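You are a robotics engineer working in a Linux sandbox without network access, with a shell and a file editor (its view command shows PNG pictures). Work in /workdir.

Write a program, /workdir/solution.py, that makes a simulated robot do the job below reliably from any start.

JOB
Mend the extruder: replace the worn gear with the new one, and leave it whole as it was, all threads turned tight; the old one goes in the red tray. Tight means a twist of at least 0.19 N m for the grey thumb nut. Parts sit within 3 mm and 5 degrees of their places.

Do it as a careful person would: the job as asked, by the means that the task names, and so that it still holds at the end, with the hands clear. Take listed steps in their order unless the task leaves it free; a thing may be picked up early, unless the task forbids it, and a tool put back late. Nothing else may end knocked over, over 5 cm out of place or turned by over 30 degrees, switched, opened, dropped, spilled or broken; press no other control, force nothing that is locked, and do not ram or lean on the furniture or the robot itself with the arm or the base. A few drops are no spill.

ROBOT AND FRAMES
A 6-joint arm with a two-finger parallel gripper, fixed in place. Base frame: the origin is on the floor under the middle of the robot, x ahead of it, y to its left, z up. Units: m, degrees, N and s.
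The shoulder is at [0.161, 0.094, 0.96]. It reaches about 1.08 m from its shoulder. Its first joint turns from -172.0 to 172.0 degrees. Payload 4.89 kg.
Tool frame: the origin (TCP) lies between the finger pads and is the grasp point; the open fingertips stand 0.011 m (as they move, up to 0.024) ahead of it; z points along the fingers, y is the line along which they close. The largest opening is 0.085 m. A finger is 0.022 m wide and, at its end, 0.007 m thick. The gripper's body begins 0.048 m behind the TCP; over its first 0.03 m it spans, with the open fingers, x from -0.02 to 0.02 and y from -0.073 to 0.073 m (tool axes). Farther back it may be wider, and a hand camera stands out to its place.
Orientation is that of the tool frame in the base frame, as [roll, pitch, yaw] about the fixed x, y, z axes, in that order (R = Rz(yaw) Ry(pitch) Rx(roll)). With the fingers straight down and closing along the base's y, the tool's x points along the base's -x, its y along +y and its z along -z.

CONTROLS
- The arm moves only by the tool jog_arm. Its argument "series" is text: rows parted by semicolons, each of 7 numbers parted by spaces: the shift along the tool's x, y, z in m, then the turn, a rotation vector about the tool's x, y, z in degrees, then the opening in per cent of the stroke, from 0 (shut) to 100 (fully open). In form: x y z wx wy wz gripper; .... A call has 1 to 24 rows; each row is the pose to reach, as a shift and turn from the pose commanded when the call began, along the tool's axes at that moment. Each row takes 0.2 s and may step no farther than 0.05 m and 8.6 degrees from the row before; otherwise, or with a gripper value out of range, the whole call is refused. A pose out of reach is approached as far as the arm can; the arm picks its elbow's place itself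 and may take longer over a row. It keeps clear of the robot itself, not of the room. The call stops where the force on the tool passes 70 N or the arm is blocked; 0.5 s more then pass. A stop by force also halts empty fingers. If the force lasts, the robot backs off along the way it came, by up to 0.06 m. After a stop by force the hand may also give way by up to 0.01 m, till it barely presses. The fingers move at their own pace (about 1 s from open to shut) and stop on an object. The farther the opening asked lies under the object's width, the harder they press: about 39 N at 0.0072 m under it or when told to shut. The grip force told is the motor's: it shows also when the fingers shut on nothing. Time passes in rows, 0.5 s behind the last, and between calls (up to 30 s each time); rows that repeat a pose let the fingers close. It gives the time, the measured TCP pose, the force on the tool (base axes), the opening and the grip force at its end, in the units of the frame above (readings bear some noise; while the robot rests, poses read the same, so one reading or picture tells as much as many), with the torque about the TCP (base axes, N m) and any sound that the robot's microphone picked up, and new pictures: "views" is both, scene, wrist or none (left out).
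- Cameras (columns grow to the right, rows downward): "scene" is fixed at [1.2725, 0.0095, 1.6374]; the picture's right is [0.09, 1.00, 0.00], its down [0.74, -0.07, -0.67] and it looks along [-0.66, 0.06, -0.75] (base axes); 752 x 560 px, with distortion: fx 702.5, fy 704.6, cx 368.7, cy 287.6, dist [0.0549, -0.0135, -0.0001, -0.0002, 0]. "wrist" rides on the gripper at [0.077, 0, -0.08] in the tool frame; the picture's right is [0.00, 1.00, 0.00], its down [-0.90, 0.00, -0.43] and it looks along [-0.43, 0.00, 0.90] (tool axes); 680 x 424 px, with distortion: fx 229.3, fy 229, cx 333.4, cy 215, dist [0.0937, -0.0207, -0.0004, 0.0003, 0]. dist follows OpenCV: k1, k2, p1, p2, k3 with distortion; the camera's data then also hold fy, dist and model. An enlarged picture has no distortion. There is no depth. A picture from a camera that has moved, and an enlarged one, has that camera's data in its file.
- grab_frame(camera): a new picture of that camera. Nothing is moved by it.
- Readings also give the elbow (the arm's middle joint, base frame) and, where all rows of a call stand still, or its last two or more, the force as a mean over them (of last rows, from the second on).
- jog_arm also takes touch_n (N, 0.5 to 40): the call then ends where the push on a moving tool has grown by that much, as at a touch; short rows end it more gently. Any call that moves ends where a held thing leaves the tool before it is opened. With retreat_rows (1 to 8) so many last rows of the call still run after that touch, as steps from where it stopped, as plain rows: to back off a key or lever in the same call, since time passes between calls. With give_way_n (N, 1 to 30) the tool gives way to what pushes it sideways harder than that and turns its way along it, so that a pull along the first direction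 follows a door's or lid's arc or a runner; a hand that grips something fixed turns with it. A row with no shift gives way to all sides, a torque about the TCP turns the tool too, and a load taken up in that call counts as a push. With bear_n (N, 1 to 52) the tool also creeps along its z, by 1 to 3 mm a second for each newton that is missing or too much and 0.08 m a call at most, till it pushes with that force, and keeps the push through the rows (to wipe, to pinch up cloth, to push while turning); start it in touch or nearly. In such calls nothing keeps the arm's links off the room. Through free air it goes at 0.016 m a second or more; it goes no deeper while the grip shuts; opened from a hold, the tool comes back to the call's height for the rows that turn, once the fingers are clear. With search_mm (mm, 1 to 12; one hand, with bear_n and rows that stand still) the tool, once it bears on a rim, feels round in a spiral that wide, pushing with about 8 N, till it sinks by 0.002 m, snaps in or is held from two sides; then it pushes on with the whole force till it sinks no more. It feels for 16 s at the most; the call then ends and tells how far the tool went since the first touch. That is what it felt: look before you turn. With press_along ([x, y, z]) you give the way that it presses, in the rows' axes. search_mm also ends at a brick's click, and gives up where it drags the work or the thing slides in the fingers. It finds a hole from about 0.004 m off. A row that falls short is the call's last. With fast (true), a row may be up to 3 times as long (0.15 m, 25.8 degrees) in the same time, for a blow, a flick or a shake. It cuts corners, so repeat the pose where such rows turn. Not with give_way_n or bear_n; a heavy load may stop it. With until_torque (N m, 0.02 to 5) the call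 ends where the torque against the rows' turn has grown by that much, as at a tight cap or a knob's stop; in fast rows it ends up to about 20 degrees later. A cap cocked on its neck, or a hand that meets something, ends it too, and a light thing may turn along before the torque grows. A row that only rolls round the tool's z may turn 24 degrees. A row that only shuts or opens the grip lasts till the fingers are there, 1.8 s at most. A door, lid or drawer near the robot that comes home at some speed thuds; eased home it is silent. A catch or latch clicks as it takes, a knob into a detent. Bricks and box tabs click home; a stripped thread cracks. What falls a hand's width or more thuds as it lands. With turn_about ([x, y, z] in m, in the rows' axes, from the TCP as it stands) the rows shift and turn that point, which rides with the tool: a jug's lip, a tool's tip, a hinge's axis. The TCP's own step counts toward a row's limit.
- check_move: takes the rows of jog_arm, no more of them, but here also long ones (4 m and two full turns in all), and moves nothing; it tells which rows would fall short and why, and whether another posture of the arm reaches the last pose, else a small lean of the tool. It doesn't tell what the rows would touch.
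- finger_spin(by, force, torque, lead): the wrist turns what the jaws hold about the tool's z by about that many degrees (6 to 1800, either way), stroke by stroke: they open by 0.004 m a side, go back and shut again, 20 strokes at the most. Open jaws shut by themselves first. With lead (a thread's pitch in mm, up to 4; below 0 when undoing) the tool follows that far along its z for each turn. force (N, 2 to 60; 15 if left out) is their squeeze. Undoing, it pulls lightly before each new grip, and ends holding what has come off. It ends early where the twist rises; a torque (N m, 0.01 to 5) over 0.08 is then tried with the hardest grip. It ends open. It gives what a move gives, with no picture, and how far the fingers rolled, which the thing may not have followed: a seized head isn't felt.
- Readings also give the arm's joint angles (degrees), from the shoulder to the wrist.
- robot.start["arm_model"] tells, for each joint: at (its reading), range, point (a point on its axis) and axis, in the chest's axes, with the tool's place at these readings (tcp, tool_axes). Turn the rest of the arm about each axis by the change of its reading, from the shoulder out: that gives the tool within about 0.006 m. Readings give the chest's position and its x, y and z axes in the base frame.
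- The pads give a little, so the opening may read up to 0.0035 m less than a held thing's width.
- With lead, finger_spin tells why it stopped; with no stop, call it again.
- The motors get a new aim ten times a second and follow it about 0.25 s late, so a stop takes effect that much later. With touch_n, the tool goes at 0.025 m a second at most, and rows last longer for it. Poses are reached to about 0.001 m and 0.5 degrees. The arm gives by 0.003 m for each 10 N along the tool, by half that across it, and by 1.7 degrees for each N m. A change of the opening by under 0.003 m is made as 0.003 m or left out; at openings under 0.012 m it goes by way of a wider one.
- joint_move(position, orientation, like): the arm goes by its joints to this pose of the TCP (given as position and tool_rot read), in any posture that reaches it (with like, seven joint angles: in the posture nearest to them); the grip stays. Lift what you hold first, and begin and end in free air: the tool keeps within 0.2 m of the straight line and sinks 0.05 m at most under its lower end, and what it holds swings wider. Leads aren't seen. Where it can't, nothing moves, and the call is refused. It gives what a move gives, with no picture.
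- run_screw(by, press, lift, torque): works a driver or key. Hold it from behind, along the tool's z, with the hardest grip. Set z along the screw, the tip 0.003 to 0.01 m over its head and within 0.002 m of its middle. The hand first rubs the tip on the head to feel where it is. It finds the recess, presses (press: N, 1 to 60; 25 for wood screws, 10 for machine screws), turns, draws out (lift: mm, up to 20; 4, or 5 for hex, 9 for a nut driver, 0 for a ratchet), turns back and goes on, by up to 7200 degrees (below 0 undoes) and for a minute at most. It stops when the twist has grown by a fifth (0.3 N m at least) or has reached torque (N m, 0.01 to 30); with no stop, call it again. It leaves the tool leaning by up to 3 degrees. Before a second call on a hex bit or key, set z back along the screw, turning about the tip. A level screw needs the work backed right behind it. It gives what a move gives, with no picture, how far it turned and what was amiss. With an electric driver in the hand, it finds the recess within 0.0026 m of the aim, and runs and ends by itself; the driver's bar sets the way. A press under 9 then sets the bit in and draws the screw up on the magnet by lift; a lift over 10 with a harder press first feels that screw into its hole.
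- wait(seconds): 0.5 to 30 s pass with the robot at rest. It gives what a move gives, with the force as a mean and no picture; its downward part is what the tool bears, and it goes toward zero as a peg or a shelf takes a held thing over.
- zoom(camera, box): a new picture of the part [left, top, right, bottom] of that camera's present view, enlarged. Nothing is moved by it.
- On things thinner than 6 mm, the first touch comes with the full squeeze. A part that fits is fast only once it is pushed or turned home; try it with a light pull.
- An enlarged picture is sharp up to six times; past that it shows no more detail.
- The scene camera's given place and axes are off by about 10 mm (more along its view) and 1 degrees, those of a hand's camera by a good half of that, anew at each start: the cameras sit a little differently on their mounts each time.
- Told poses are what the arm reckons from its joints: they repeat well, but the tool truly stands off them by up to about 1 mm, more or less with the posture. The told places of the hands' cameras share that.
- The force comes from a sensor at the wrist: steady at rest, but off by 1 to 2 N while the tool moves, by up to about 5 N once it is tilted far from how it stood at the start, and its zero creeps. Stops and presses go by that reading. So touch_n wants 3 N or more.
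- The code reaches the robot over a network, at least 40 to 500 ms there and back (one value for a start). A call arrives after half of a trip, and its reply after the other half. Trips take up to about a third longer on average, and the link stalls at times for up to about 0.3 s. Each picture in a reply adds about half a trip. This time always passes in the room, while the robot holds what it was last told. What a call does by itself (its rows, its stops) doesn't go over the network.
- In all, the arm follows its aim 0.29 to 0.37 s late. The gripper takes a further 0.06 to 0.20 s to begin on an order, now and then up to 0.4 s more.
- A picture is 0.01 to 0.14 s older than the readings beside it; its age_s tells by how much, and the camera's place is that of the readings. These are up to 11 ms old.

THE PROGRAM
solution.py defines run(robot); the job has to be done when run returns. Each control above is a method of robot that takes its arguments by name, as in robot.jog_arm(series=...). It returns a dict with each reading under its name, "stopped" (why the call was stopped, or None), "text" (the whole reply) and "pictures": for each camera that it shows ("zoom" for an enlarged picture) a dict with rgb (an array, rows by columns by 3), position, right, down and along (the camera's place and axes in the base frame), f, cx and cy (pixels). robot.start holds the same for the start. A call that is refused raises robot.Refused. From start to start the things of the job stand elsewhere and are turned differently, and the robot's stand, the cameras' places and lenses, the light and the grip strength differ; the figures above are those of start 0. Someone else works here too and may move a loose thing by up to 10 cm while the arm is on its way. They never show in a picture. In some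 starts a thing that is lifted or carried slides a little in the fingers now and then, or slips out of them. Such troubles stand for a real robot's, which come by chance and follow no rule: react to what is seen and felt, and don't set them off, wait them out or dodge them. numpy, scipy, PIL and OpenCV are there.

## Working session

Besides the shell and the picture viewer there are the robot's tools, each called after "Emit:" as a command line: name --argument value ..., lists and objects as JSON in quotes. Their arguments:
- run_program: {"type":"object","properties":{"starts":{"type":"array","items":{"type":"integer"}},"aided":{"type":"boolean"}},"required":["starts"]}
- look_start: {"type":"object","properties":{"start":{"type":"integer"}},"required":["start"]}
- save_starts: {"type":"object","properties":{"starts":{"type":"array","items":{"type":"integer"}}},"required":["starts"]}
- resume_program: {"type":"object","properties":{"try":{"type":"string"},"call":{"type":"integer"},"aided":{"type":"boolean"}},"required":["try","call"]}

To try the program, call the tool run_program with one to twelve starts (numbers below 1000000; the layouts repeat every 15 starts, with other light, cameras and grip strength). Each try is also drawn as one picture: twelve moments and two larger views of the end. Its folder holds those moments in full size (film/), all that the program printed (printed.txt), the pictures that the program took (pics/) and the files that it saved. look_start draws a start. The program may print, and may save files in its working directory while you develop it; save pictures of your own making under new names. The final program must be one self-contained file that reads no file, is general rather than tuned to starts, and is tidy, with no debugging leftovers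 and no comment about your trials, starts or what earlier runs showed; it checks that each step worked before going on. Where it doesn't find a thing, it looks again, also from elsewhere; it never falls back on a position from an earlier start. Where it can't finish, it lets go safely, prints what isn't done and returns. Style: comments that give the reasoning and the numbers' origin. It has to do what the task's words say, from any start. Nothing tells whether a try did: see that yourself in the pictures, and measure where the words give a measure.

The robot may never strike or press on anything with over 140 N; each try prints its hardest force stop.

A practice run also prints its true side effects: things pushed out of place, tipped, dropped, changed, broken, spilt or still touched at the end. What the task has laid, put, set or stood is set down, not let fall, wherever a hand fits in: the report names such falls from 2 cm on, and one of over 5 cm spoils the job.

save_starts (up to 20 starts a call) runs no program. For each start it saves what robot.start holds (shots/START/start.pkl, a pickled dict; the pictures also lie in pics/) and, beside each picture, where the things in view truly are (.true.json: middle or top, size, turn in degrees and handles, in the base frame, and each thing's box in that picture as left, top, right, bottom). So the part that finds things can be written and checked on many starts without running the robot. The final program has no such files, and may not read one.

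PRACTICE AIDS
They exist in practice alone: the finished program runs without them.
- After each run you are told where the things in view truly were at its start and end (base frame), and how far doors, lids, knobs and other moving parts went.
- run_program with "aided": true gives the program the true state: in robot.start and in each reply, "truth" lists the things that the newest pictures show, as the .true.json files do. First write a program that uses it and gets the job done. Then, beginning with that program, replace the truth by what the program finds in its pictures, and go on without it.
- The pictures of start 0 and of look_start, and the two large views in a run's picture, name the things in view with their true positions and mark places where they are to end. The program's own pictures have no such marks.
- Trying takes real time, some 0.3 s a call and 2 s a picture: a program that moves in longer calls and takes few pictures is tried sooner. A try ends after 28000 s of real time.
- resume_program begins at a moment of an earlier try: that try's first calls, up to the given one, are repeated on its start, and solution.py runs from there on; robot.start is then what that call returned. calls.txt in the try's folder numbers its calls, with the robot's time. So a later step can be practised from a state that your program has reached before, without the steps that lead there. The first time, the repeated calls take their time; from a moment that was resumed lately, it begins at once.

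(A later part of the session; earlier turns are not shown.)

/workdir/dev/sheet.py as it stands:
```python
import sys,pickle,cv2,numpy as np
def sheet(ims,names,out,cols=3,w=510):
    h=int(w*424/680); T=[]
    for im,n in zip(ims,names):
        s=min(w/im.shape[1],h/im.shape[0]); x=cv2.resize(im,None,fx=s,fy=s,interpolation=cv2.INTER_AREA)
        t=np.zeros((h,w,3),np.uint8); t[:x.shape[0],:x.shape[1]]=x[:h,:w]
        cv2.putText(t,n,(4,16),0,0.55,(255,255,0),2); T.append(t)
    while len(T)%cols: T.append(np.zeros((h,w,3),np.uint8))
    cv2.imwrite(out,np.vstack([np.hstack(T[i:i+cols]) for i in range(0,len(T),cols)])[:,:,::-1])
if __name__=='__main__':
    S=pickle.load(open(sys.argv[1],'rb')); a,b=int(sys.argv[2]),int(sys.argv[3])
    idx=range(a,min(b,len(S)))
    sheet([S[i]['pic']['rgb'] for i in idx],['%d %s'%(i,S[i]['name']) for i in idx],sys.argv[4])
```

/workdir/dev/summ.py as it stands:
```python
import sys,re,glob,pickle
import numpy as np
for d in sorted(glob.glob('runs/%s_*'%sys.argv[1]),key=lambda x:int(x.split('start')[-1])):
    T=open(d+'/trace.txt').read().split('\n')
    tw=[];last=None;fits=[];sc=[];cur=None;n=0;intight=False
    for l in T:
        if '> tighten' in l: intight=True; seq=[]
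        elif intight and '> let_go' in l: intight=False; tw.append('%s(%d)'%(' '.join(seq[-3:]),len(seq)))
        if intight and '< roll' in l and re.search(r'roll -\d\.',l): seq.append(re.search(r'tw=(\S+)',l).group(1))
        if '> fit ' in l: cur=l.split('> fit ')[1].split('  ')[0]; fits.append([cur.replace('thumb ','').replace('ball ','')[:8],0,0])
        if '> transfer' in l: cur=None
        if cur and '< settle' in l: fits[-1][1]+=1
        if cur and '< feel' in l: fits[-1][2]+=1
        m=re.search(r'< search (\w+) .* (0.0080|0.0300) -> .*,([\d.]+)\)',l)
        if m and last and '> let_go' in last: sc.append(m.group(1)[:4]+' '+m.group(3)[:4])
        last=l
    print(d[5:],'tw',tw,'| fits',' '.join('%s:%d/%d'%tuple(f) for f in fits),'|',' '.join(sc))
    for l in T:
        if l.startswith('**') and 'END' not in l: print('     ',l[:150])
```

View /workdir/runs/037_start221/film.png

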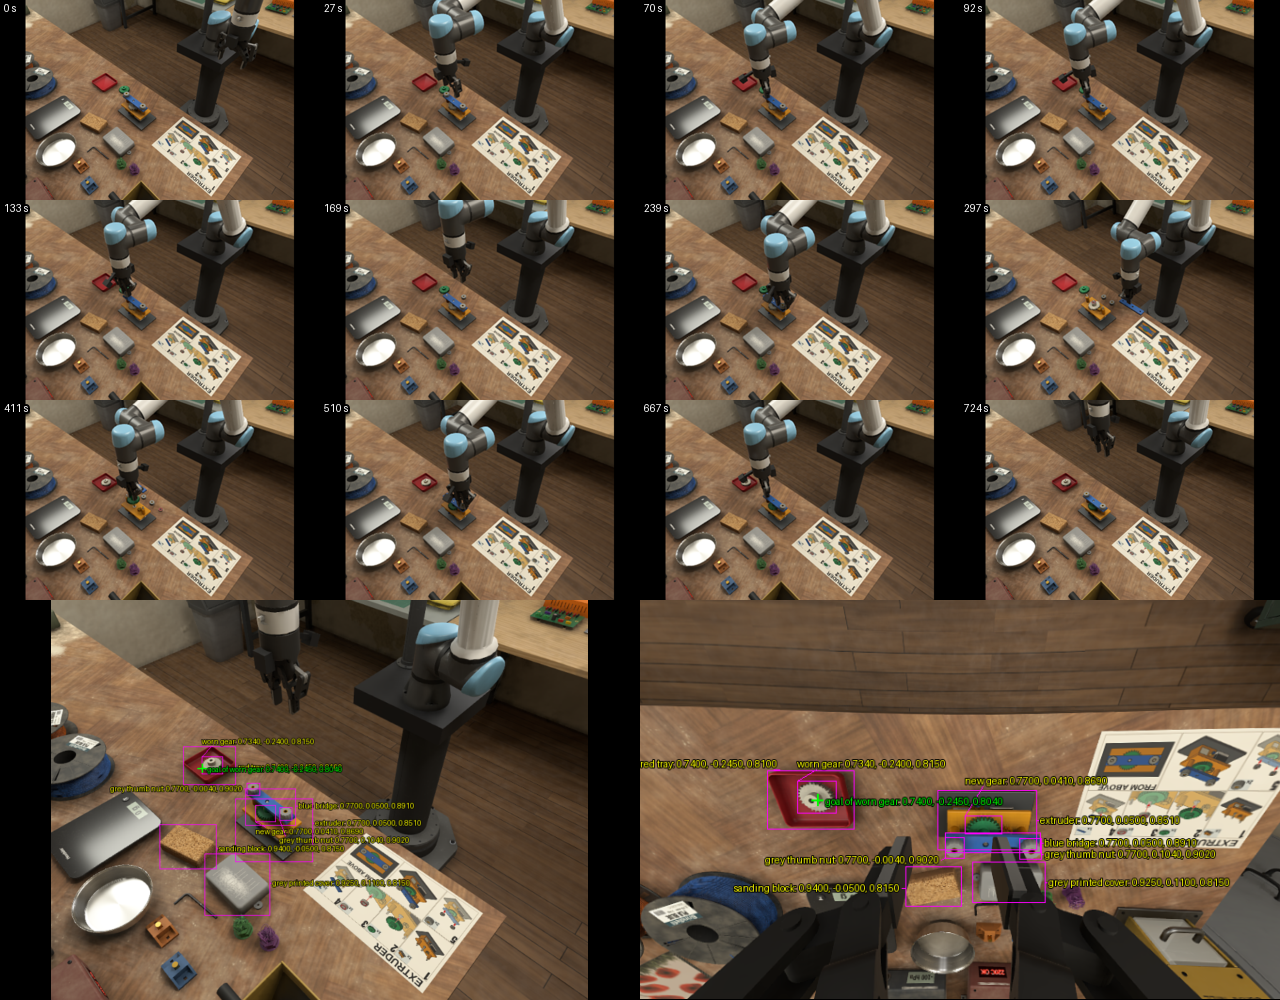

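Emit:
run_program --starts '[300,301,302,303,304,305,306,307,308,309,310,311]'

```text
start 300: the program ran to its end; ended at 963 s after 490 calls; force stops 0; side effects: none; picture: runs/038_start300/film.png
truly, at the start (base frame, m): new gear middle [0.785, -0.1, 0.811], turned -34.0 degrees; blue bridge middle [0.82, 0.05, 0.891], turned -90.0 degrees; grey thumb nut middle [0.82, 0.104, 0.902], turned -90.0 degrees; grey thumb nut middle [0.82, -0.004, 0.902], turned -90.0 degrees; worn gear middle [0.82, 0.042, 0.869], turned -90.0 degrees; tray top [0.79, -0.245, 0.804], turned -90.0 degrees; extruder middle [0.82, 0.05, 0.851], turned -90.0 degrees
truly, at the end (base frame, m): new gear middle [0.82, 0.041, 0.869], turned 4.0 degrees; ball bearing middle [0.82, 0.042, 0.884], turned -90.0 degrees; blue bridge middle [0.821, 0.05, 0.891], turned -90.0 degrees; grey thumb nut middle [0.82, 0.104, 0.902], turned 41.0 degrees; grey thumb nut middle [0.82, -0.004, 0.902], turned 43.0 degrees; worn gear middle [0.789, -0.246, 0.815], turned -93.0 degrees; tray top [0.79, -0.245, 0.804], turned -90.0 degrees; extruder middle [0.82, 0.05, 0.851], turned -90.0 degrees; red tray middle [0.79, -0.245, 0.81], turned -90.0 degrees; grey printed cover middle [0.975, 0.11, 0.815], turned -90.0 degrees; sanding block middle [0.99, -0.05, 0.815], turned -75.0 degrees
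truly, parts that move: brass insert of the orange mount slides from 0 (shut) to 10 (open) mm: 0 at the start, 0 to 0 on the way, 0 at the end; brass insert of the blue mount slides from 0 (shut) to 10 (open) mm: 0 at the start, 0 to 0 on the way, 0 at the end; kitchen scale tare button slides from 0 (shut) to 2 (open) mm: -0 at the start, -0 to -0 on the way, -0 at the end
#152 bridge: it slipped out of the fingers
#330 bridge: it does not go over its pin
#490 The new gear is in, both nuts are tight and the worn gear lies in the tray.
#490 END t=963 calls=490

start 301: the program ran to its end; ended at 788 s after 378 calls; force stops 0; side effects: none; picture: runs/038_start301/film.png
truly, at the start (base frame, m): new gear middle [0.994, -0.258, 0.811], turned 173.0 degrees; ball bearing middle [0.92, -0.058, 0.884], turned -90.0 degrees; blue bridge middle [0.92, -0.05, 0.891], turned -90.0 degrees; grey thumb nut middle [0.92, 0.004, 0.902], turned -90.0 degrees; grey thumb nut middle [0.92, -0.104, 0.902], turned -90.0 degrees; worn gear middle [0.92, -0.058, 0.869], turned -90.0 degrees; tray top [0.89, -0.345, 0.804], turned -90.0 degrees
truly, at the end (base frame, m): new gear middle [0.921, -0.058, 0.869], turned -144.0 degrees; blue bridge middle [0.921, -0.051, 0.891], turned -89.0 degrees; grey thumb nut middle [0.921, 0.004, 0.902], turned 41.0 degrees; grey thumb nut middle [0.921, -0.104, 0.902], turned 65.0 degrees; worn gear middle [0.889, -0.345, 0.815], turned -83.0 degrees; tray top [0.89, -0.345, 0.804], turned -90.0 degrees; extruder middle [0.921, -0.05, 0.851], turned -90.0 degrees; red tray middle [0.89, -0.345, 0.81], turned -90.0 degrees; grey printed cover middle [1.075, 0.01, 0.815], turned -90.0 degrees; sanding block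 middle [1.09, -0.15, 0.815], turned -75.0 degrees
truly, parts that move: brass insert of the orange mount slides from 0 (shut) to 10 (open) mm: 0 at the start, 0 to 0 on the way, 0 at the end; kitchen scale tare button slides from 0 (shut) to 2 (open) mm: -0 at the start, -0 to -0 on the way, -0 at the end
#378 The new gear is in, both nuts are tight and the worn gear lies in the tray.
#378 END t=788 calls=378

start 302: the program ran to its end; ended at 829 s after 411 calls; force stops 0; side effects: none; picture: runs/038_start302/film.png
truly, at the start (base frame, m): new gear middle [0.766, -0.126, 0.811], turned -56.0 degrees; blue bridge middle [0.77, 0.05, 0.891], turned -90.0 degrees; grey thumb nut middle [0.77, 0.104, 0.902], turned -90.0 degrees; grey thumb nut middle [0.77, -0.004, 0.902], turned -90.0 degrees; worn gear middle [0.77, 0.042, 0.869], turned -90.0 degrees; tray top [0.74, -0.245, 0.804], turned -90.0 degrees; red tray middle [0.74, -0.245, 0.81], turned -90.0 degrees; extruder middle [0.77, 0.05, 0.851], turned -90.0 degrees
truly, at the end (base frame, m): new gear middle [0.77, 0.042, 0.869], turned -37.0 degrees; blue bridge middle [0.77, 0.05, 0.891], turned -90.0 degrees; grey thumb nut middle [0.77, 0.104, 0.902], turned 43.0 degrees; grey thumb nut middle [0.771, -0.004, 0.902], turned 68.0 degrees; worn gear middle [0.744, -0.241, 0.815], turned -94.0 degrees; tray top [0.74, -0.245, 0.804], turned -90.0 degrees; extruder middle [0.77, 0.05, 0.851], turned -90.0 degrees; red tray middle [0.74, -0.245, 0.81], turned -90.0 degrees; grey printed cover middle [0.925, 0.11, 0.815], turned -90.0 degrees; sanding block middle [0.94, -0.05, 0.815], turned -75.0 degrees; extruder leaflet middle [0.742, 0.31, 0.8], turned -93.0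 degrees
truly, parts that move: brass insert of the orange mount slides from 0 (shut) to 10 (open) mm: 0 at the start, 0 to 0 on the way, 0 at the end; brass insert of the blue mount slides from 0 (shut) to 10 (open) mm: 0 at the start, 0 to 0 on the way, 0 at the end; kitchen scale tare button slides from 0 (shut) to 2 (open) mm: -0 at the start, -0 to -0 on the way, -0 at the end
#411 The new gear is in, both nuts are tight and the worn gear lies in the tray.
#411 END t=829 calls=411

start 303: the program ran to its end; ended at 659 s after 363 calls; force stops 0; side effects: none; picture: runs/038_start303/film.png
truly, at the start (base frame, m): new gear middle [0.78, -0.289, 0.811], turned 104.0 degrees; ball bearing middle [0.82, -0.108, 0.884], turned -90.0 degrees; blue bridge middle [0.82, -0.1, 0.891], turned -90.0 degrees; grey thumb nut middle [0.82, -0.046, 0.902], turned -90.0 degrees; grey thumb nut middle [0.82, -0.154, 0.902], turned -90.0 degrees; worn gear middle [0.82, -0.108, 0.869], turned -90.0 degrees; tray top [0.79, -0.395, 0.804], turned -90.0 degrees
truly, at the end (base frame, m): new gear middle [0.746, -0.211, 0.811], turned -96.0 degrees; ball bearing middle [0.719, -0.039, 0.803], turned -93.0 degrees; blue bridge middle [0.696, -0.272, 0.804], turned -90.0 degrees; grey thumb nut middle [0.721, -0.098, 0.807], turned 53.0 degrees; grey thumb nut middle [0.721, -0.158, 0.807], turned 47.0 degrees; worn gear middle [0.795, -0.4, 0.815], turned -88.0 degrees; tray top [0.79, -0.395, 0.804], turned -90.0 degrees; extruder middle [0.82, -0.1, 0.851], turned -90.0 degrees; red tray middle [0.79, -0.395, 0.81], turned -90.0 degrees; sanding block middle [0.99, -0.2, 0.815], turned -75.0 degrees
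truly, parts that move: brass insert of the orange mount slides from 0 (shut) to 10 (open) mm: 0 at the start, 0 to 0 on the way, 0 at the end; kitchen scale tare button slides from 0 (shut) to 2 (open) mm: -0 at the start, -0 to -0 on the way, -0 at the end
#203 new gear: it slipped out of the fingers
#220 new gear: it slipped out of the fingers
#239 new gear: the fingers met something
#257 new gear: the fingers met something
#271 new gear: it lay where the fingers do not fit
#290 new gear: the fingers met something
#308 new gear: the fingers met something
#322 new gear: it lay where the fingers do not fit
#341 new gear: the fingers met something
#359 new gear: the fingers met something
#359 Stopped: the new gear keeps going wrong.
#363 Not done: fit the new gear, fit the ball bearing, fit the bridge, fit the second thumb nut, fit the first thumb nut.
#363 END t=659 calls=363

start 304: the program ran to its end; ended at 746 s after 396 calls; force stops 0; side effects: none; picture: runs/038_start304/film.png
truly, at the start (base frame, m): new gear middle [0.904, 0.149, 0.811], turned 43.0 degrees; blue bridge middle [0.87, 0.0, 0.891], turned -90.0 degrees; grey thumb nut middle [0.87, 0.054, 0.902], turned -90.0 degrees; grey thumb nut middle [0.87, -0.054, 0.902], turned -90.0 degrees; worn gear middle [0.87, -0.008, 0.869], turned -90.0 degrees; tray top [0.803, -0.161, 0.804], turned -85.0 degrees
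truly, at the end (base frame, m): new gear middle [0.871, -0.007, 0.869], turned 98.0 degrees; ball bearing middle [0.871, -0.007, 0.884], turned -60.0 degrees; blue bridge middle [0.871, 0.001, 0.891], turned -90.0 degrees; grey thumb nut middle [0.87, 0.055, 0.902], turned 50.0 degrees; grey thumb nut middle [0.871, -0.053, 0.902], turned 48.0 degrees; worn gear middle [0.802, -0.16, 0.815], turned -87.0 degrees; tray top [0.803, -0.161, 0.804], turned -85.0 degrees; extruder middle [0.871, 0.001, 0.851], turned -90.0 degrees; red tray middle [0.803, -0.161, 0.81], turned -85.0 degrees; grey printed cover middle [1.025, 0.06, 0.815], turned -90.0 degrees; sanding block middle [1.04, -0.1, 0.815], turned -75.0 degrees
truly, parts that move: kitchen scale tare button slides from 0 (shut) to 2 (open) mm: -0 at the start, -0 to -0 on the way, -0 at the end; brass insert of the orange mount slides from 0 (shut) to 10 (open) mm: 0 at the start, 0 to 0 on the way, 0 at the end
#396 The new gear is in, both nuts are tight and the worn gear lies in the tray.
#396 END t=746 calls=396

start 305: the program ran to its end; ended at 878 s after 493 calls; force stops 0; side effects: none; picture: runs/038_start305/film.png
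truly, at the start (base frame, m): new gear middle [0.841, -0.196, 0.811], turned -35.0 degrees; blue bridge middle [0.82, -0.05, 0.891], turned -90.0 degrees; grey thumb nut middle [0.82, 0.004, 0.902], turned -90.0 degrees; grey thumb nut middle [0.82, -0.104, 0.902], turned -90.0 degrees; worn gear middle [0.82, -0.058, 0.869], turned -90.0 degrees; tray top [0.79, -0.345, 0.804], turned -90.0 degrees; extruder middle [0.82, -0.05, 0.851], turned -90.0 degrees
truly, at the end (base frame, m): new gear middle [0.821, -0.058, 0.869], turned -10.0 degrees; ball bearing middle [0.821, -0.058, 0.884], turned -75.0 degrees; blue bridge middle [0.821, -0.05, 0.891], turned -91.0 degrees; grey thumb nut middle [0.821, 0.004, 0.902], turned -33.0 degrees; grey thumb nut middle [0.82, -0.104, 0.902], turned 44.0 degrees; worn gear middle [0.79, -0.344, 0.815], turned -93.0 degrees; tray top [0.79, -0.345, 0.804], turned -90.0 degrees; extruder middle [0.821, -0.05, 0.851], turned -90.0 degrees; red tray middle [0.79, -0.345, 0.81], turned -90.0 degrees; grey printed cover middle [0.975, 0.01, 0.815], turned -90.0 degrees; sanding block middle [0.99, -0.15, 0.815], turned -75.0 degrees
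truly, parts that move: brass insert of the orange mount slides from 0 (shut) to 10 (open) mm: 0 at the start, 0 to 0 on the way, 0 at the end; brass insert of the blue mount slides from 0 (shut) to 10 (open) mm: 0 at the start, 0 to 0 on the way, 0 at the end; kitchen scale tare button slides from 0 (shut) to 2 (open) mm: -0 at the start, -0 to -0 on the way, -0 at the end
#136 second thumb nut: it slipped out of the fingers
#229 new gear: it is not where it was
#364 second thumb nut: it lay upside down
#493 The new gear is in, both nuts are tight and the worn gear lies in the tray.
#493 END t=878 calls=493

start 306: the program ran to its end; ended at 696 s after 389 calls; force stops 0; side effects: none; picture: runs/038_start306/film.png
truly, at the start (base frame, m): new gear middle [0.764, -0.165, 0.811], turned -117.0 degrees; ball bearing middle [0.82, -0.008, 0.884], turned -90.0 degrees; blue bridge middle [0.82, 0.0, 0.891], turned -90.0 degrees; grey thumb nut middle [0.82, 0.054, 0.902], turned -90.0 degrees; grey thumb nut middle [0.82, -0.054, 0.902], turned -90.0 degrees; worn gear middle [0.82, -0.008, 0.869], turned -90.0 degrees; tray top [0.79, -0.295, 0.804], turned -90.0 degrees; extruder middle [0.82, 0.0, 0.851], turned -90.0 degrees; red tray middle [0.79, -0.295, 0.81], turned -90.0 degrees
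truly, at the end (base frame, m): new gear middle [0.822, -0.008, 0.869], turned -103.0 degrees; ball bearing middle [0.821, -0.008, 0.884], turned -89.0 degrees; blue bridge middle [0.822, 0.0, 0.891], turned -90.0 degrees; grey thumb nut middle [0.821, 0.054, 0.902], turned 46.0 degrees; grey thumb nut middle [0.822, -0.054, 0.902], turned 44.0 degrees; worn gear middle [0.79, -0.295, 0.815], turned -97.0 degrees; tray top [0.79, -0.295, 0.804], turned -90.0 degrees; extruder middle [0.821, 0.0, 0.851], turned -90.0 degrees; red tray middle [0.79, -0.295, 0.81], turned -90.0 degrees; grey printed cover middle [0.975, 0.06, 0.815], turned -90.0 degrees; sanding block middle [0.99, -0.1, 0.815], turned -75.0 degrees; extruder leaflet middle [0.78, 0.279, 0.8], turned -94.0 degrees
truly, parts that move: brass insert of the orange mount slides from 0 (shut) to 10 (open) mm: 0 at the start, 0 to 0 on the way, 0 at the end; kitchen scale tare button slides from 0 (shut) to 2 (open) mm: -0 at the start, -0 to -0 on the way, -0 at the end
#389 The new gear is in, both nuts are tight and the worn gear lies in the tray.
#389 END t=696 calls=389

start 307: the program ran to its end; ended at 911 s after 445 calls; force stops 0; side effects: none; picture: runs/038_start307/film.png
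truly, at the start (base frame, m): new gear middle [0.95, -0.254, 0.811], turned 155.0 degrees; blue bridge middle [0.87, 0.05, 0.891], turned -90.0 degrees; grey thumb nut middle [0.87, 0.104, 0.902], turned -90.0 degrees; grey thumb nut middle [0.87, -0.004, 0.902], turned -90.0 degrees; worn gear middle [0.87, 0.042, 0.869], turned -90.0 degrees; tray top [0.819, -0.14, 0.804], turned -99.0 degrees
truly, at the end (base frame, m): new gear middle [0.87, 0.043, 0.869], turned 176.0 degrees; ball bearing middle [0.87, 0.043, 0.884], turned -90.0 degrees; blue bridge middle [0.871, 0.05, 0.891], turned -90.0 degrees; grey thumb nut middle [0.87, 0.104, 0.902], turned 46.0 degrees; grey thumb nut middle [0.87, -0.004, 0.902], turned 42.0 degrees; worn gear middle [0.818, -0.141, 0.815], turned -85.0 degrees; tray top [0.819, -0.142, 0.804], turned -99.0 degrees; extruder middle [0.87, 0.05, 0.851], turned -90.0 degrees; red tray middle [0.819, -0.142, 0.81], turned -99.0 degrees; grey printed cover middle [1.025, 0.11, 0.815], turned -90.0 degrees; sanding block middle [1.04, -0.05, 0.815], turned -75.0 degrees
truly, parts that move: brass insert of the orange mount slides from 0 (shut) to 10 (open) mm: 0 at the start, 0 to 0 on the way, 0 at the end; kitchen scale tare button slides from 0 (shut) to 2 (open) mm: -0 at the start, -0 to -0 on the way, -0 at the end
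#236 ball bearing: it is not where it was
#263 ball bearing: it has slid in the fingers
#445 The new gear is in, both nuts are tight and the worn gear lies in the tray.
#445 END t=911 calls=445

start 308: the program ran to its end; ended at 676 s after 383 calls; force stops 0; side effects: none; picture: runs/038_start308/film.png
truly, at the start (base frame, m): new gear middle [0.746, -0.226, 0.811], turned -55.0 degrees; blue bridge middle [0.82, -0.05, 0.891], turned -90.0 degrees; grey thumb nut middle [0.82, 0.004, 0.902], turned -90.0 degrees; grey thumb nut middle [0.82, -0.104, 0.902], turned -90.0 degrees; worn gear middle [0.82, -0.058, 0.869], turned -90.0 degrees; tray top [0.79, -0.345, 0.804], turned -90.0 degrees; red tray middle [0.79, -0.345, 0.81], turned -90.0 degrees
truly, at the end (base frame, m): new gear middle [0.821, -0.058, 0.869], turned -37.0 degrees; ball bearing middle [0.82, -0.058, 0.884], turned -75.0 degrees; blue bridge middle [0.821, -0.05, 0.891], turned -90.0 degrees; grey thumb nut middle [0.82, 0.004, 0.902], turned 39.0 degrees; grey thumb nut middle [0.82, -0.104, 0.902], turned 40.0 degrees; worn gear middle [0.788, -0.346, 0.815], turned -86.0 degrees; tray top [0.79, -0.345, 0.804], turned -90.0 degrees; extruder middle [0.82, -0.05, 0.851], turned -90.0 degrees; red tray middle [0.79, -0.345, 0.81], turned -90.0 degrees; grey printed cover middle [0.975, 0.01, 0.815], turned -90.0 degrees; sanding block middle [0.99, -0.15, 0.815], turned -75.0 degrees; extruder leaflet middle [0.783, 0.232, 0.8], turned -93.0 degrees
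truly, parts that move: brass insert of the orange mount slides from 0 (shut) to 10 (open) mm: 0 at the start, 0 to 0 on the way, 0 at the end; brass insert of the blue mount slides from 0 (shut) to 10 (open) mm: 0 at the start, 0 to 0 on the way, 0 at the end; kitchen scale tare button slides from 0 (shut) to 2 (open) mm: -0 at the start, -0 to -0 on the way, -0 at the end
#255 second thumb nut: it is not where it was
#383 The new gear is in, both nuts are tight and the worn gear lies in the tray.
#383 END t=676 calls=383

start 309: the program ran to its end; ended at 738 s after 394 calls; force stops 0; side effects: none; picture: runs/038_start309/film.png
truly, at the start (base frame, m): new gear middle [0.819, -0.116, 0.811], turned -86.0 degrees; blue bridge middle [0.92, 0.05, 0.891], turned -90.0 degrees; grey thumb nut middle [0.92, 0.104, 0.902], turned -90.0 degrees; grey thumb nut middle [0.92, -0.004, 0.902], turned -90.0 degrees; worn gear middle [0.92, 0.042, 0.869], turned -90.0 degrees; tray top [0.978, -0.181, 0.804], turned 180.0 degrees
truly, at the end (base frame, m): new gear middle [0.922, 0.042, 0.869], turned -77.0 degrees; ball bearing middle [0.921, 0.042, 0.884], turned -76.0 degrees; blue bridge middle [0.922, 0.05, 0.891], turned -90.0 degrees; grey thumb nut middle [0.921, 0.104, 0.902], turned 46.0 degrees; grey thumb nut middle [0.921, -0.004, 0.902], turned 45.0 degrees; worn gear middle [0.975, -0.182, 0.815], turned -86.0 degrees; tray top [0.978, -0.181, 0.804], turned 180.0 degrees; extruder middle [0.921, 0.05, 0.851], turned -90.0 degrees; red tray middle [0.978, -0.181, 0.81], turned 180.0 degrees; grey printed cover middle [1.075, 0.11, 0.815], turned -90.0 degrees; sanding block middle [1.09, -0.05, 0.815], turned -75.0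 degrees
truly, parts that move: brass insert of the orange mount slides from 0 (shut) to 10 (open) mm: 0 at the start, 0 to 0 on the way, 0 at the end; kitchen scale tare button slides from 0 (shut) to 2 (open) mm: -0 at the start, -0 to -0 on the way, -0 at the end
#394 The new gear is in, both nuts are tight and the worn gear lies in the tray.
#394 END t=738 calls=394

start 310: the program ran to its end; ended at 719 s after 415 calls; force stops 0; side effects: none; picture: runs/038_start310/film.png
truly, at the start (base frame, m): new gear middle [0.903, -0.194, 0.811], turned -96.0 degrees; ball bearing middle [0.82, 0.042, 0.884], turned -90.0 degrees; blue bridge middle [0.82, 0.05, 0.891], turned -90.0 degrees; grey thumb nut middle [0.82, 0.104, 0.902], turned -90.0 degrees; grey thumb nut middle [0.82, -0.004, 0.902], turned -90.0 degrees; worn gear middle [0.82, 0.042, 0.869], turned -90.0 degrees; tray top [0.758, -0.119, 0.804], turned 151.0 degrees
truly, at the end (base frame, m): new gear middle [0.82, 0.043, 0.869], turned -77.0 degrees; ball bearing middle [0.82, 0.043, 0.884], turned -90.0 degrees; blue bridge middle [0.82, 0.051, 0.891], turned -89.0 degrees; grey thumb nut middle [0.819, 0.105, 0.902], turned 44.0 degrees; grey thumb nut middle [0.821, -0.003, 0.902], turned 43.0 degrees; worn gear middle [0.756, -0.118, 0.815], turned -85.0 degrees; tray top [0.758, -0.119, 0.804], turned 151.0 degrees; extruder middle [0.82, 0.051, 0.851], turned -89.0 degrees; red tray middle [0.758, -0.119, 0.81], turned 151.0 degrees; grey printed cover middle [0.975, 0.11, 0.815], turned -90.0 degrees; sanding block middle [0.99, -0.05, 0.815], turned -75.0 degrees
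truly, parts that move: brass insert of the orange mount slides from 0 (shut) to 10 (open) mm: 0 at the start, 0 to 0 on the way, 0 at the end; kitchen scale tare button slides from 0 (shut) to 2 (open) mm: -0 at the start, -0 to -0 on the way, -0 at the end
#415 The new gear is in, both nuts are tight and the worn gear lies in the tray.
#415 END t=719 calls=415

start 311: the program ran to its end; ended at 865 s after 391 calls; force stops 0; side effects: none; picture: runs/038_start311/film.png
truly, at the start (base frame, m): new gear middle [0.701, -0.126, 0.811], turned 30.0 degrees; blue bridge middle [0.77, 0.05, 0.891], turned -90.0 degrees; grey thumb nut middle [0.77, 0.104, 0.902], turned -90.0 degrees; grey thumb nut middle [0.77, -0.004, 0.902], turned -90.0 degrees; worn gear middle [0.77, 0.042, 0.869], turned -90.0 degrees; tray top [0.74, -0.245, 0.804], turned -90.0 degrees
truly, at the end (base frame, m): new gear middle [0.771, 0.042, 0.869], turned 42.0 degrees; blue bridge middle [0.77, 0.05, 0.891], turned -90.0 degrees; grey thumb nut middle [0.77, 0.104, 0.902], turned 41.0 degrees; grey thumb nut middle [0.771, -0.004, 0.902], turned 40.0 degrees; worn gear middle [0.744, -0.24, 0.815], turned -94.0 degrees; tray top [0.74, -0.245, 0.804], turned -90.0 degrees; extruder middle [0.771, 0.05, 0.851], turned -90.0 degrees; red tray middle [0.74, -0.245, 0.81], turned -90.0 degrees; grey printed cover middle [0.925, 0.11, 0.815], turned -90.0 degrees; sanding block middle [0.94, -0.05, 0.815], turned -75.0 degrees
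truly, parts that move: brass insert of the orange mount slides from 0 (shut) to 10 (open) mm: 0 at the start, 0 to 0 on the way, 0 at the end; brass insert of the blue mount slides from 0 (shut) to 10 (open) mm: 0 at the start, 0 to 0 on the way, 0 at the end; kitchen scale tare button slides from 0 (shut) to 2 (open) mm: -0 at the start, -0 to -0 on the way, -0 at the end
#391 The new gear is in, both nuts are tight and the worn gear lies in the tray.
#391 END t=865 calls=391
```

```bash
cd /workdir && python3 dev/summ.py 038 | grep "^038" | cut -c1-200; sed -n '/> carry_out fit new gear/,$p' runs/038_start303/trace.txt | grep -v "< search\|> close_look\|> locate" | cut -c1-200 | head -60; python3 dev/ov.py 038_start303 199 210 216 236
```

```text
038_start300 tw ['0.17 0.36 0.43(7)', '0.26 0.19 0.32(8)'] | fits new gear:2/2 bearing:2/2 bridge:9/19 bridge:2/2 second n:2/4 first nu:2/4 | 
038_start301 tw ['0.24 0.39 0.43(8)', '0.19 0.29 0.31(4)'] | fits new gear:2/2 bearing:2/2 bridge:2/2 second n:2/4 first nu:2/4 | 
038_start302 tw ['0.23 0.31 0.44(8)', '0.33 0.38 0.43(5)'] | fits new gear:2/5 bearing:2/2 bridge:2/2 second n:2/4 first nu:2/4 | 
038_start303 tw [] | fits new gear:1/1 new gear:1/1 new gear:1/1 new gear:1/1 new gear:0/1 new gear:1/1 new gear:1/1 new gear:0/1 new gear:1/1 new gear:1/1 | 
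038_start304 tw ['0.19 0.29 0.31(4)', '0.25 0.28 0.34(6)'] | fits new gear:2/2 bearing:3/4 bridge:2/2 second n:2/4 first nu:2/4 | 
038_start305 tw ['0.20 0.33 0.33(4)', '0.27 0.30 0.36(6)'] | fits new gear:0/0 new gear:2/6 bearing:3/4 bridge:2/2 second n:2/7 second n:2/4 first nu:2/4 | 
038_start306 tw ['0.26 0.33 0.37(4)', '0.27 0.37 0.41(7)'] | fits new gear:2/2 bearing:2/2 bridge:2/2 second n:2/4 first nu:2/4 | 
038_start307 tw ['0.23 0.30 0.34(6)', '0.19 0.34 0.35(6)'] | fits new gear:2/4 bearing:0/0 bearing:1/3 bearing:3/4 bridge:2/2 second n:2/4 first nu:2/4 | 
038_start308 tw ['0.26 0.30 0.40(5)', '0.26 0.36 0.36(7)'] | fits new gear:2/2 bearing:2/2 bridge:2/2 second n:0/0 second n:2/4 first nu:2/4 | 
038_start309 tw ['0.19 0.21 0.34(8)', '0.27 0.29 0.39(7)'] | fits new gear:2/2 bearing:2/2 bridge:2/2 second n:2/4 first nu:2/4 | 
038_start310 tw ['0.20 0.29 0.35(4)', '0.18 0.36 0.39(4)'] | fits new gear:2/2 bearing:2/2 bridge:2/2 second n:2/4 first nu:2/4 | 
038_start311 tw ['0.19 0.38 0.40(4)', '0.27 0.37 0.44(8)'] | fits new gear:2/2 bearing:2/2 bridge:2/2 second n:2/4 first nu:2/4 | 
> carry_out fit new gear  [#193 t=378]
 > fit new gear  [#193 t=378]
  > take new gear  [#193 t=378]
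   > pick_up new gear  [#193 t=378]
     < trace NEW_GEAR [0.7789 -0.2892 0.8005 0.0000] 0.0050 -> [0.7797 -0.2896 0.8005 -0.0000] q=(48, 24.0, 0.03) pic#195
    < locate  -> ([0.7797 -0.2896 0.8005 -0.0000],view)
    < best_grip new gear [0.7797 -0.2896 0.8005 -0.0000] view -> (-21.9237,0)
     < trace NEW_GEAR [0.7797 -0.2896 0.8005 -0.0000] 0.0040 -> [0.7802 -0.2898 0.8005 -0.0000] q=(48, 24.0, 0.11) pic#198
    < close_look  -> [0.7802 -0.2898 0.8005 -0.0000]
    > close_on new gear -21.9237 0.0000 0  [#198 t=386]
     < settle [0.7802 -0.2898 0.8507] -21.9237 0.0000 -> None miss=[-0.4461 -0.1625 0.0988]
     < feel 0.8377 4 -> False p=[0.7800 -0.2899 0.8376] tw=0.00 w=0.0336 j6=-10 
     < trace NEW_GEAR [0.7802 -0.2898 0.8005 -0.0000] 0.0040 -> [0.7799 -0.2898 0.8005 -0.0000] q=(48, 24.0, 0.11) pic#202
    < close_look  -> [0.7799 -0.2898 0.8005 -0.0000]
   !! #203 stopped in row 4: the held thing left the tool; the commanded pose is now the measured one
** new gear: it slipped out of the fingers
 > clear_hand   [#203 t=393]
 > hunt new gear  [#205 t=396]
  > triangulate new gear [0.7799 -0.2899 0.9600]  [#205 t=396]
  < triangulate  -> [0.7801 -0.2892 0.7985 0.0000]
 < hunt  -> None pose=[0.7801 -0.2892 0.8005 0.0000] seated=False
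 > fit new gear  [#209 t=403]
  > take new gear  [#209 t=403]
   > pick_up new gear  [#209 t=403]
     < trace NEW_GEAR [0.7789 -0.2905 0.8005 0.0000] 0.0050 -> [0.7806 -0.2908 0.8005 0.0000] q=(48, 24.0, 0.01) pic#211
    < locate  -> ([0.7806 -0.2908 0.8005 0.0000],view)
    < best_grip new gear [0.7806 -0.2908 0.8005 0.0000] view -> (-21.9853,0)
     < trace NEW_GEAR [0.7806 -0.2908 0.8005 0.0000] 0.0040 -> [0.7803 -0.2907 0.8005 0.0000] q=(48, 24.0, 0.09) pic#214
    < close_look  -> [0.7803 -0.2907 0.8005 0.0000]
    > close_on new gear -21.9853 0.0000 0  [#214 t=412]
     < settle [0.7803 -0.2907 0.8507] -21.9853 0.0000 -> None miss=[-0.1605 -0.0323 0.1988]
     < feel 0.8377 4 -> False p=[0.7801 -0.2905 0.8380] tw=0.00 w=0.0328 j6=-10 
     < trace NEW_GEAR [0.7803 -0.2907 0.8005 0.0000] 0.0040 -> [0.7803 -0.2905 0.8005 0.0000] q=(48, 24.0, 0.1) pic#218
    < close_look  -> [0.7803 -0.2905 0.8005 0.0000]
   !! #220 stopped in row 5: the held thing left the tool; the commanded pose is now the measured one
** new gear: it slipped out of the fingers
 > clear_hand   [#220 t=420]
 > hunt new gear  [#222 t=423]
  > triangulate new gear [0.8185 -0.1133 0.9605]  [#222 t=423]
  > triangulate new gear [0.7803 -0.2907 0.8005 0.0000]  [#226 t=430]
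  < triangulate  -> [0.8044 -0.2465 0.8045 0.0000]
 < hunt  -> None pose=[0.8044 -0.2465 0.8045 0.0000] seated=False
 > fit new gear  [#230 t=439]
  > take new gear  [#230 t=439]
   > pick_up new gear  [#230 t=439]
     < trace NEW_GEAR [0.8044 -0.2465 0.8045 0.0000] 0.0050 -> [0.8019 -0.2463 0.8045 0.0000] q=(48, 24.0, -0.04) pic#232
    < locate  -> ([0.8019 -0.2463 0.8045 0.0000],view)
    < best_grip new gear [0.8019 -0.2463 0.8045 0.0000] view -> (-48.3739,0)
     < trace NEW_GEAR [0.8019 -0.2463 0.8045 0.0000] 0.0040 -> [0.8014 -0.2448 0.8045 -0.0000] q=(48, 24.0, -0.03) pic#235
    < close_look  -> [0.8014 -0.2448 0.8045 -0.0000]
    > close_on new gear -48.3739 0.0000 0  [#235 t=448]
     < settle [0.8014 -0.2448 0.8547] -48.3739 0.0000 -> None miss=[-0.4171 0.0899 0.3988]
     < feel 0.8417 4 -> True p=[0.8013 -0.2441 0.8456] tw=0.00 w=0.0328 j6=20 stopped in row 4: the force on the tool changed by
** new gear: the fingers met something
 > clear_hand   [#239 t=454]
 > hunt new gear  [#242 t=458]
  > triangulate new gear [0.8014 -0.2448 0.9605]  [#242 t=458]
  < triangulate  -> [0.8034 -0.2474 0.8045 0.0000]
 < hunt  -> None pose=[0.8034 -0.2474 0.8045 0.0000] seated=False
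 > fit new gear  [#246 t=463]
```

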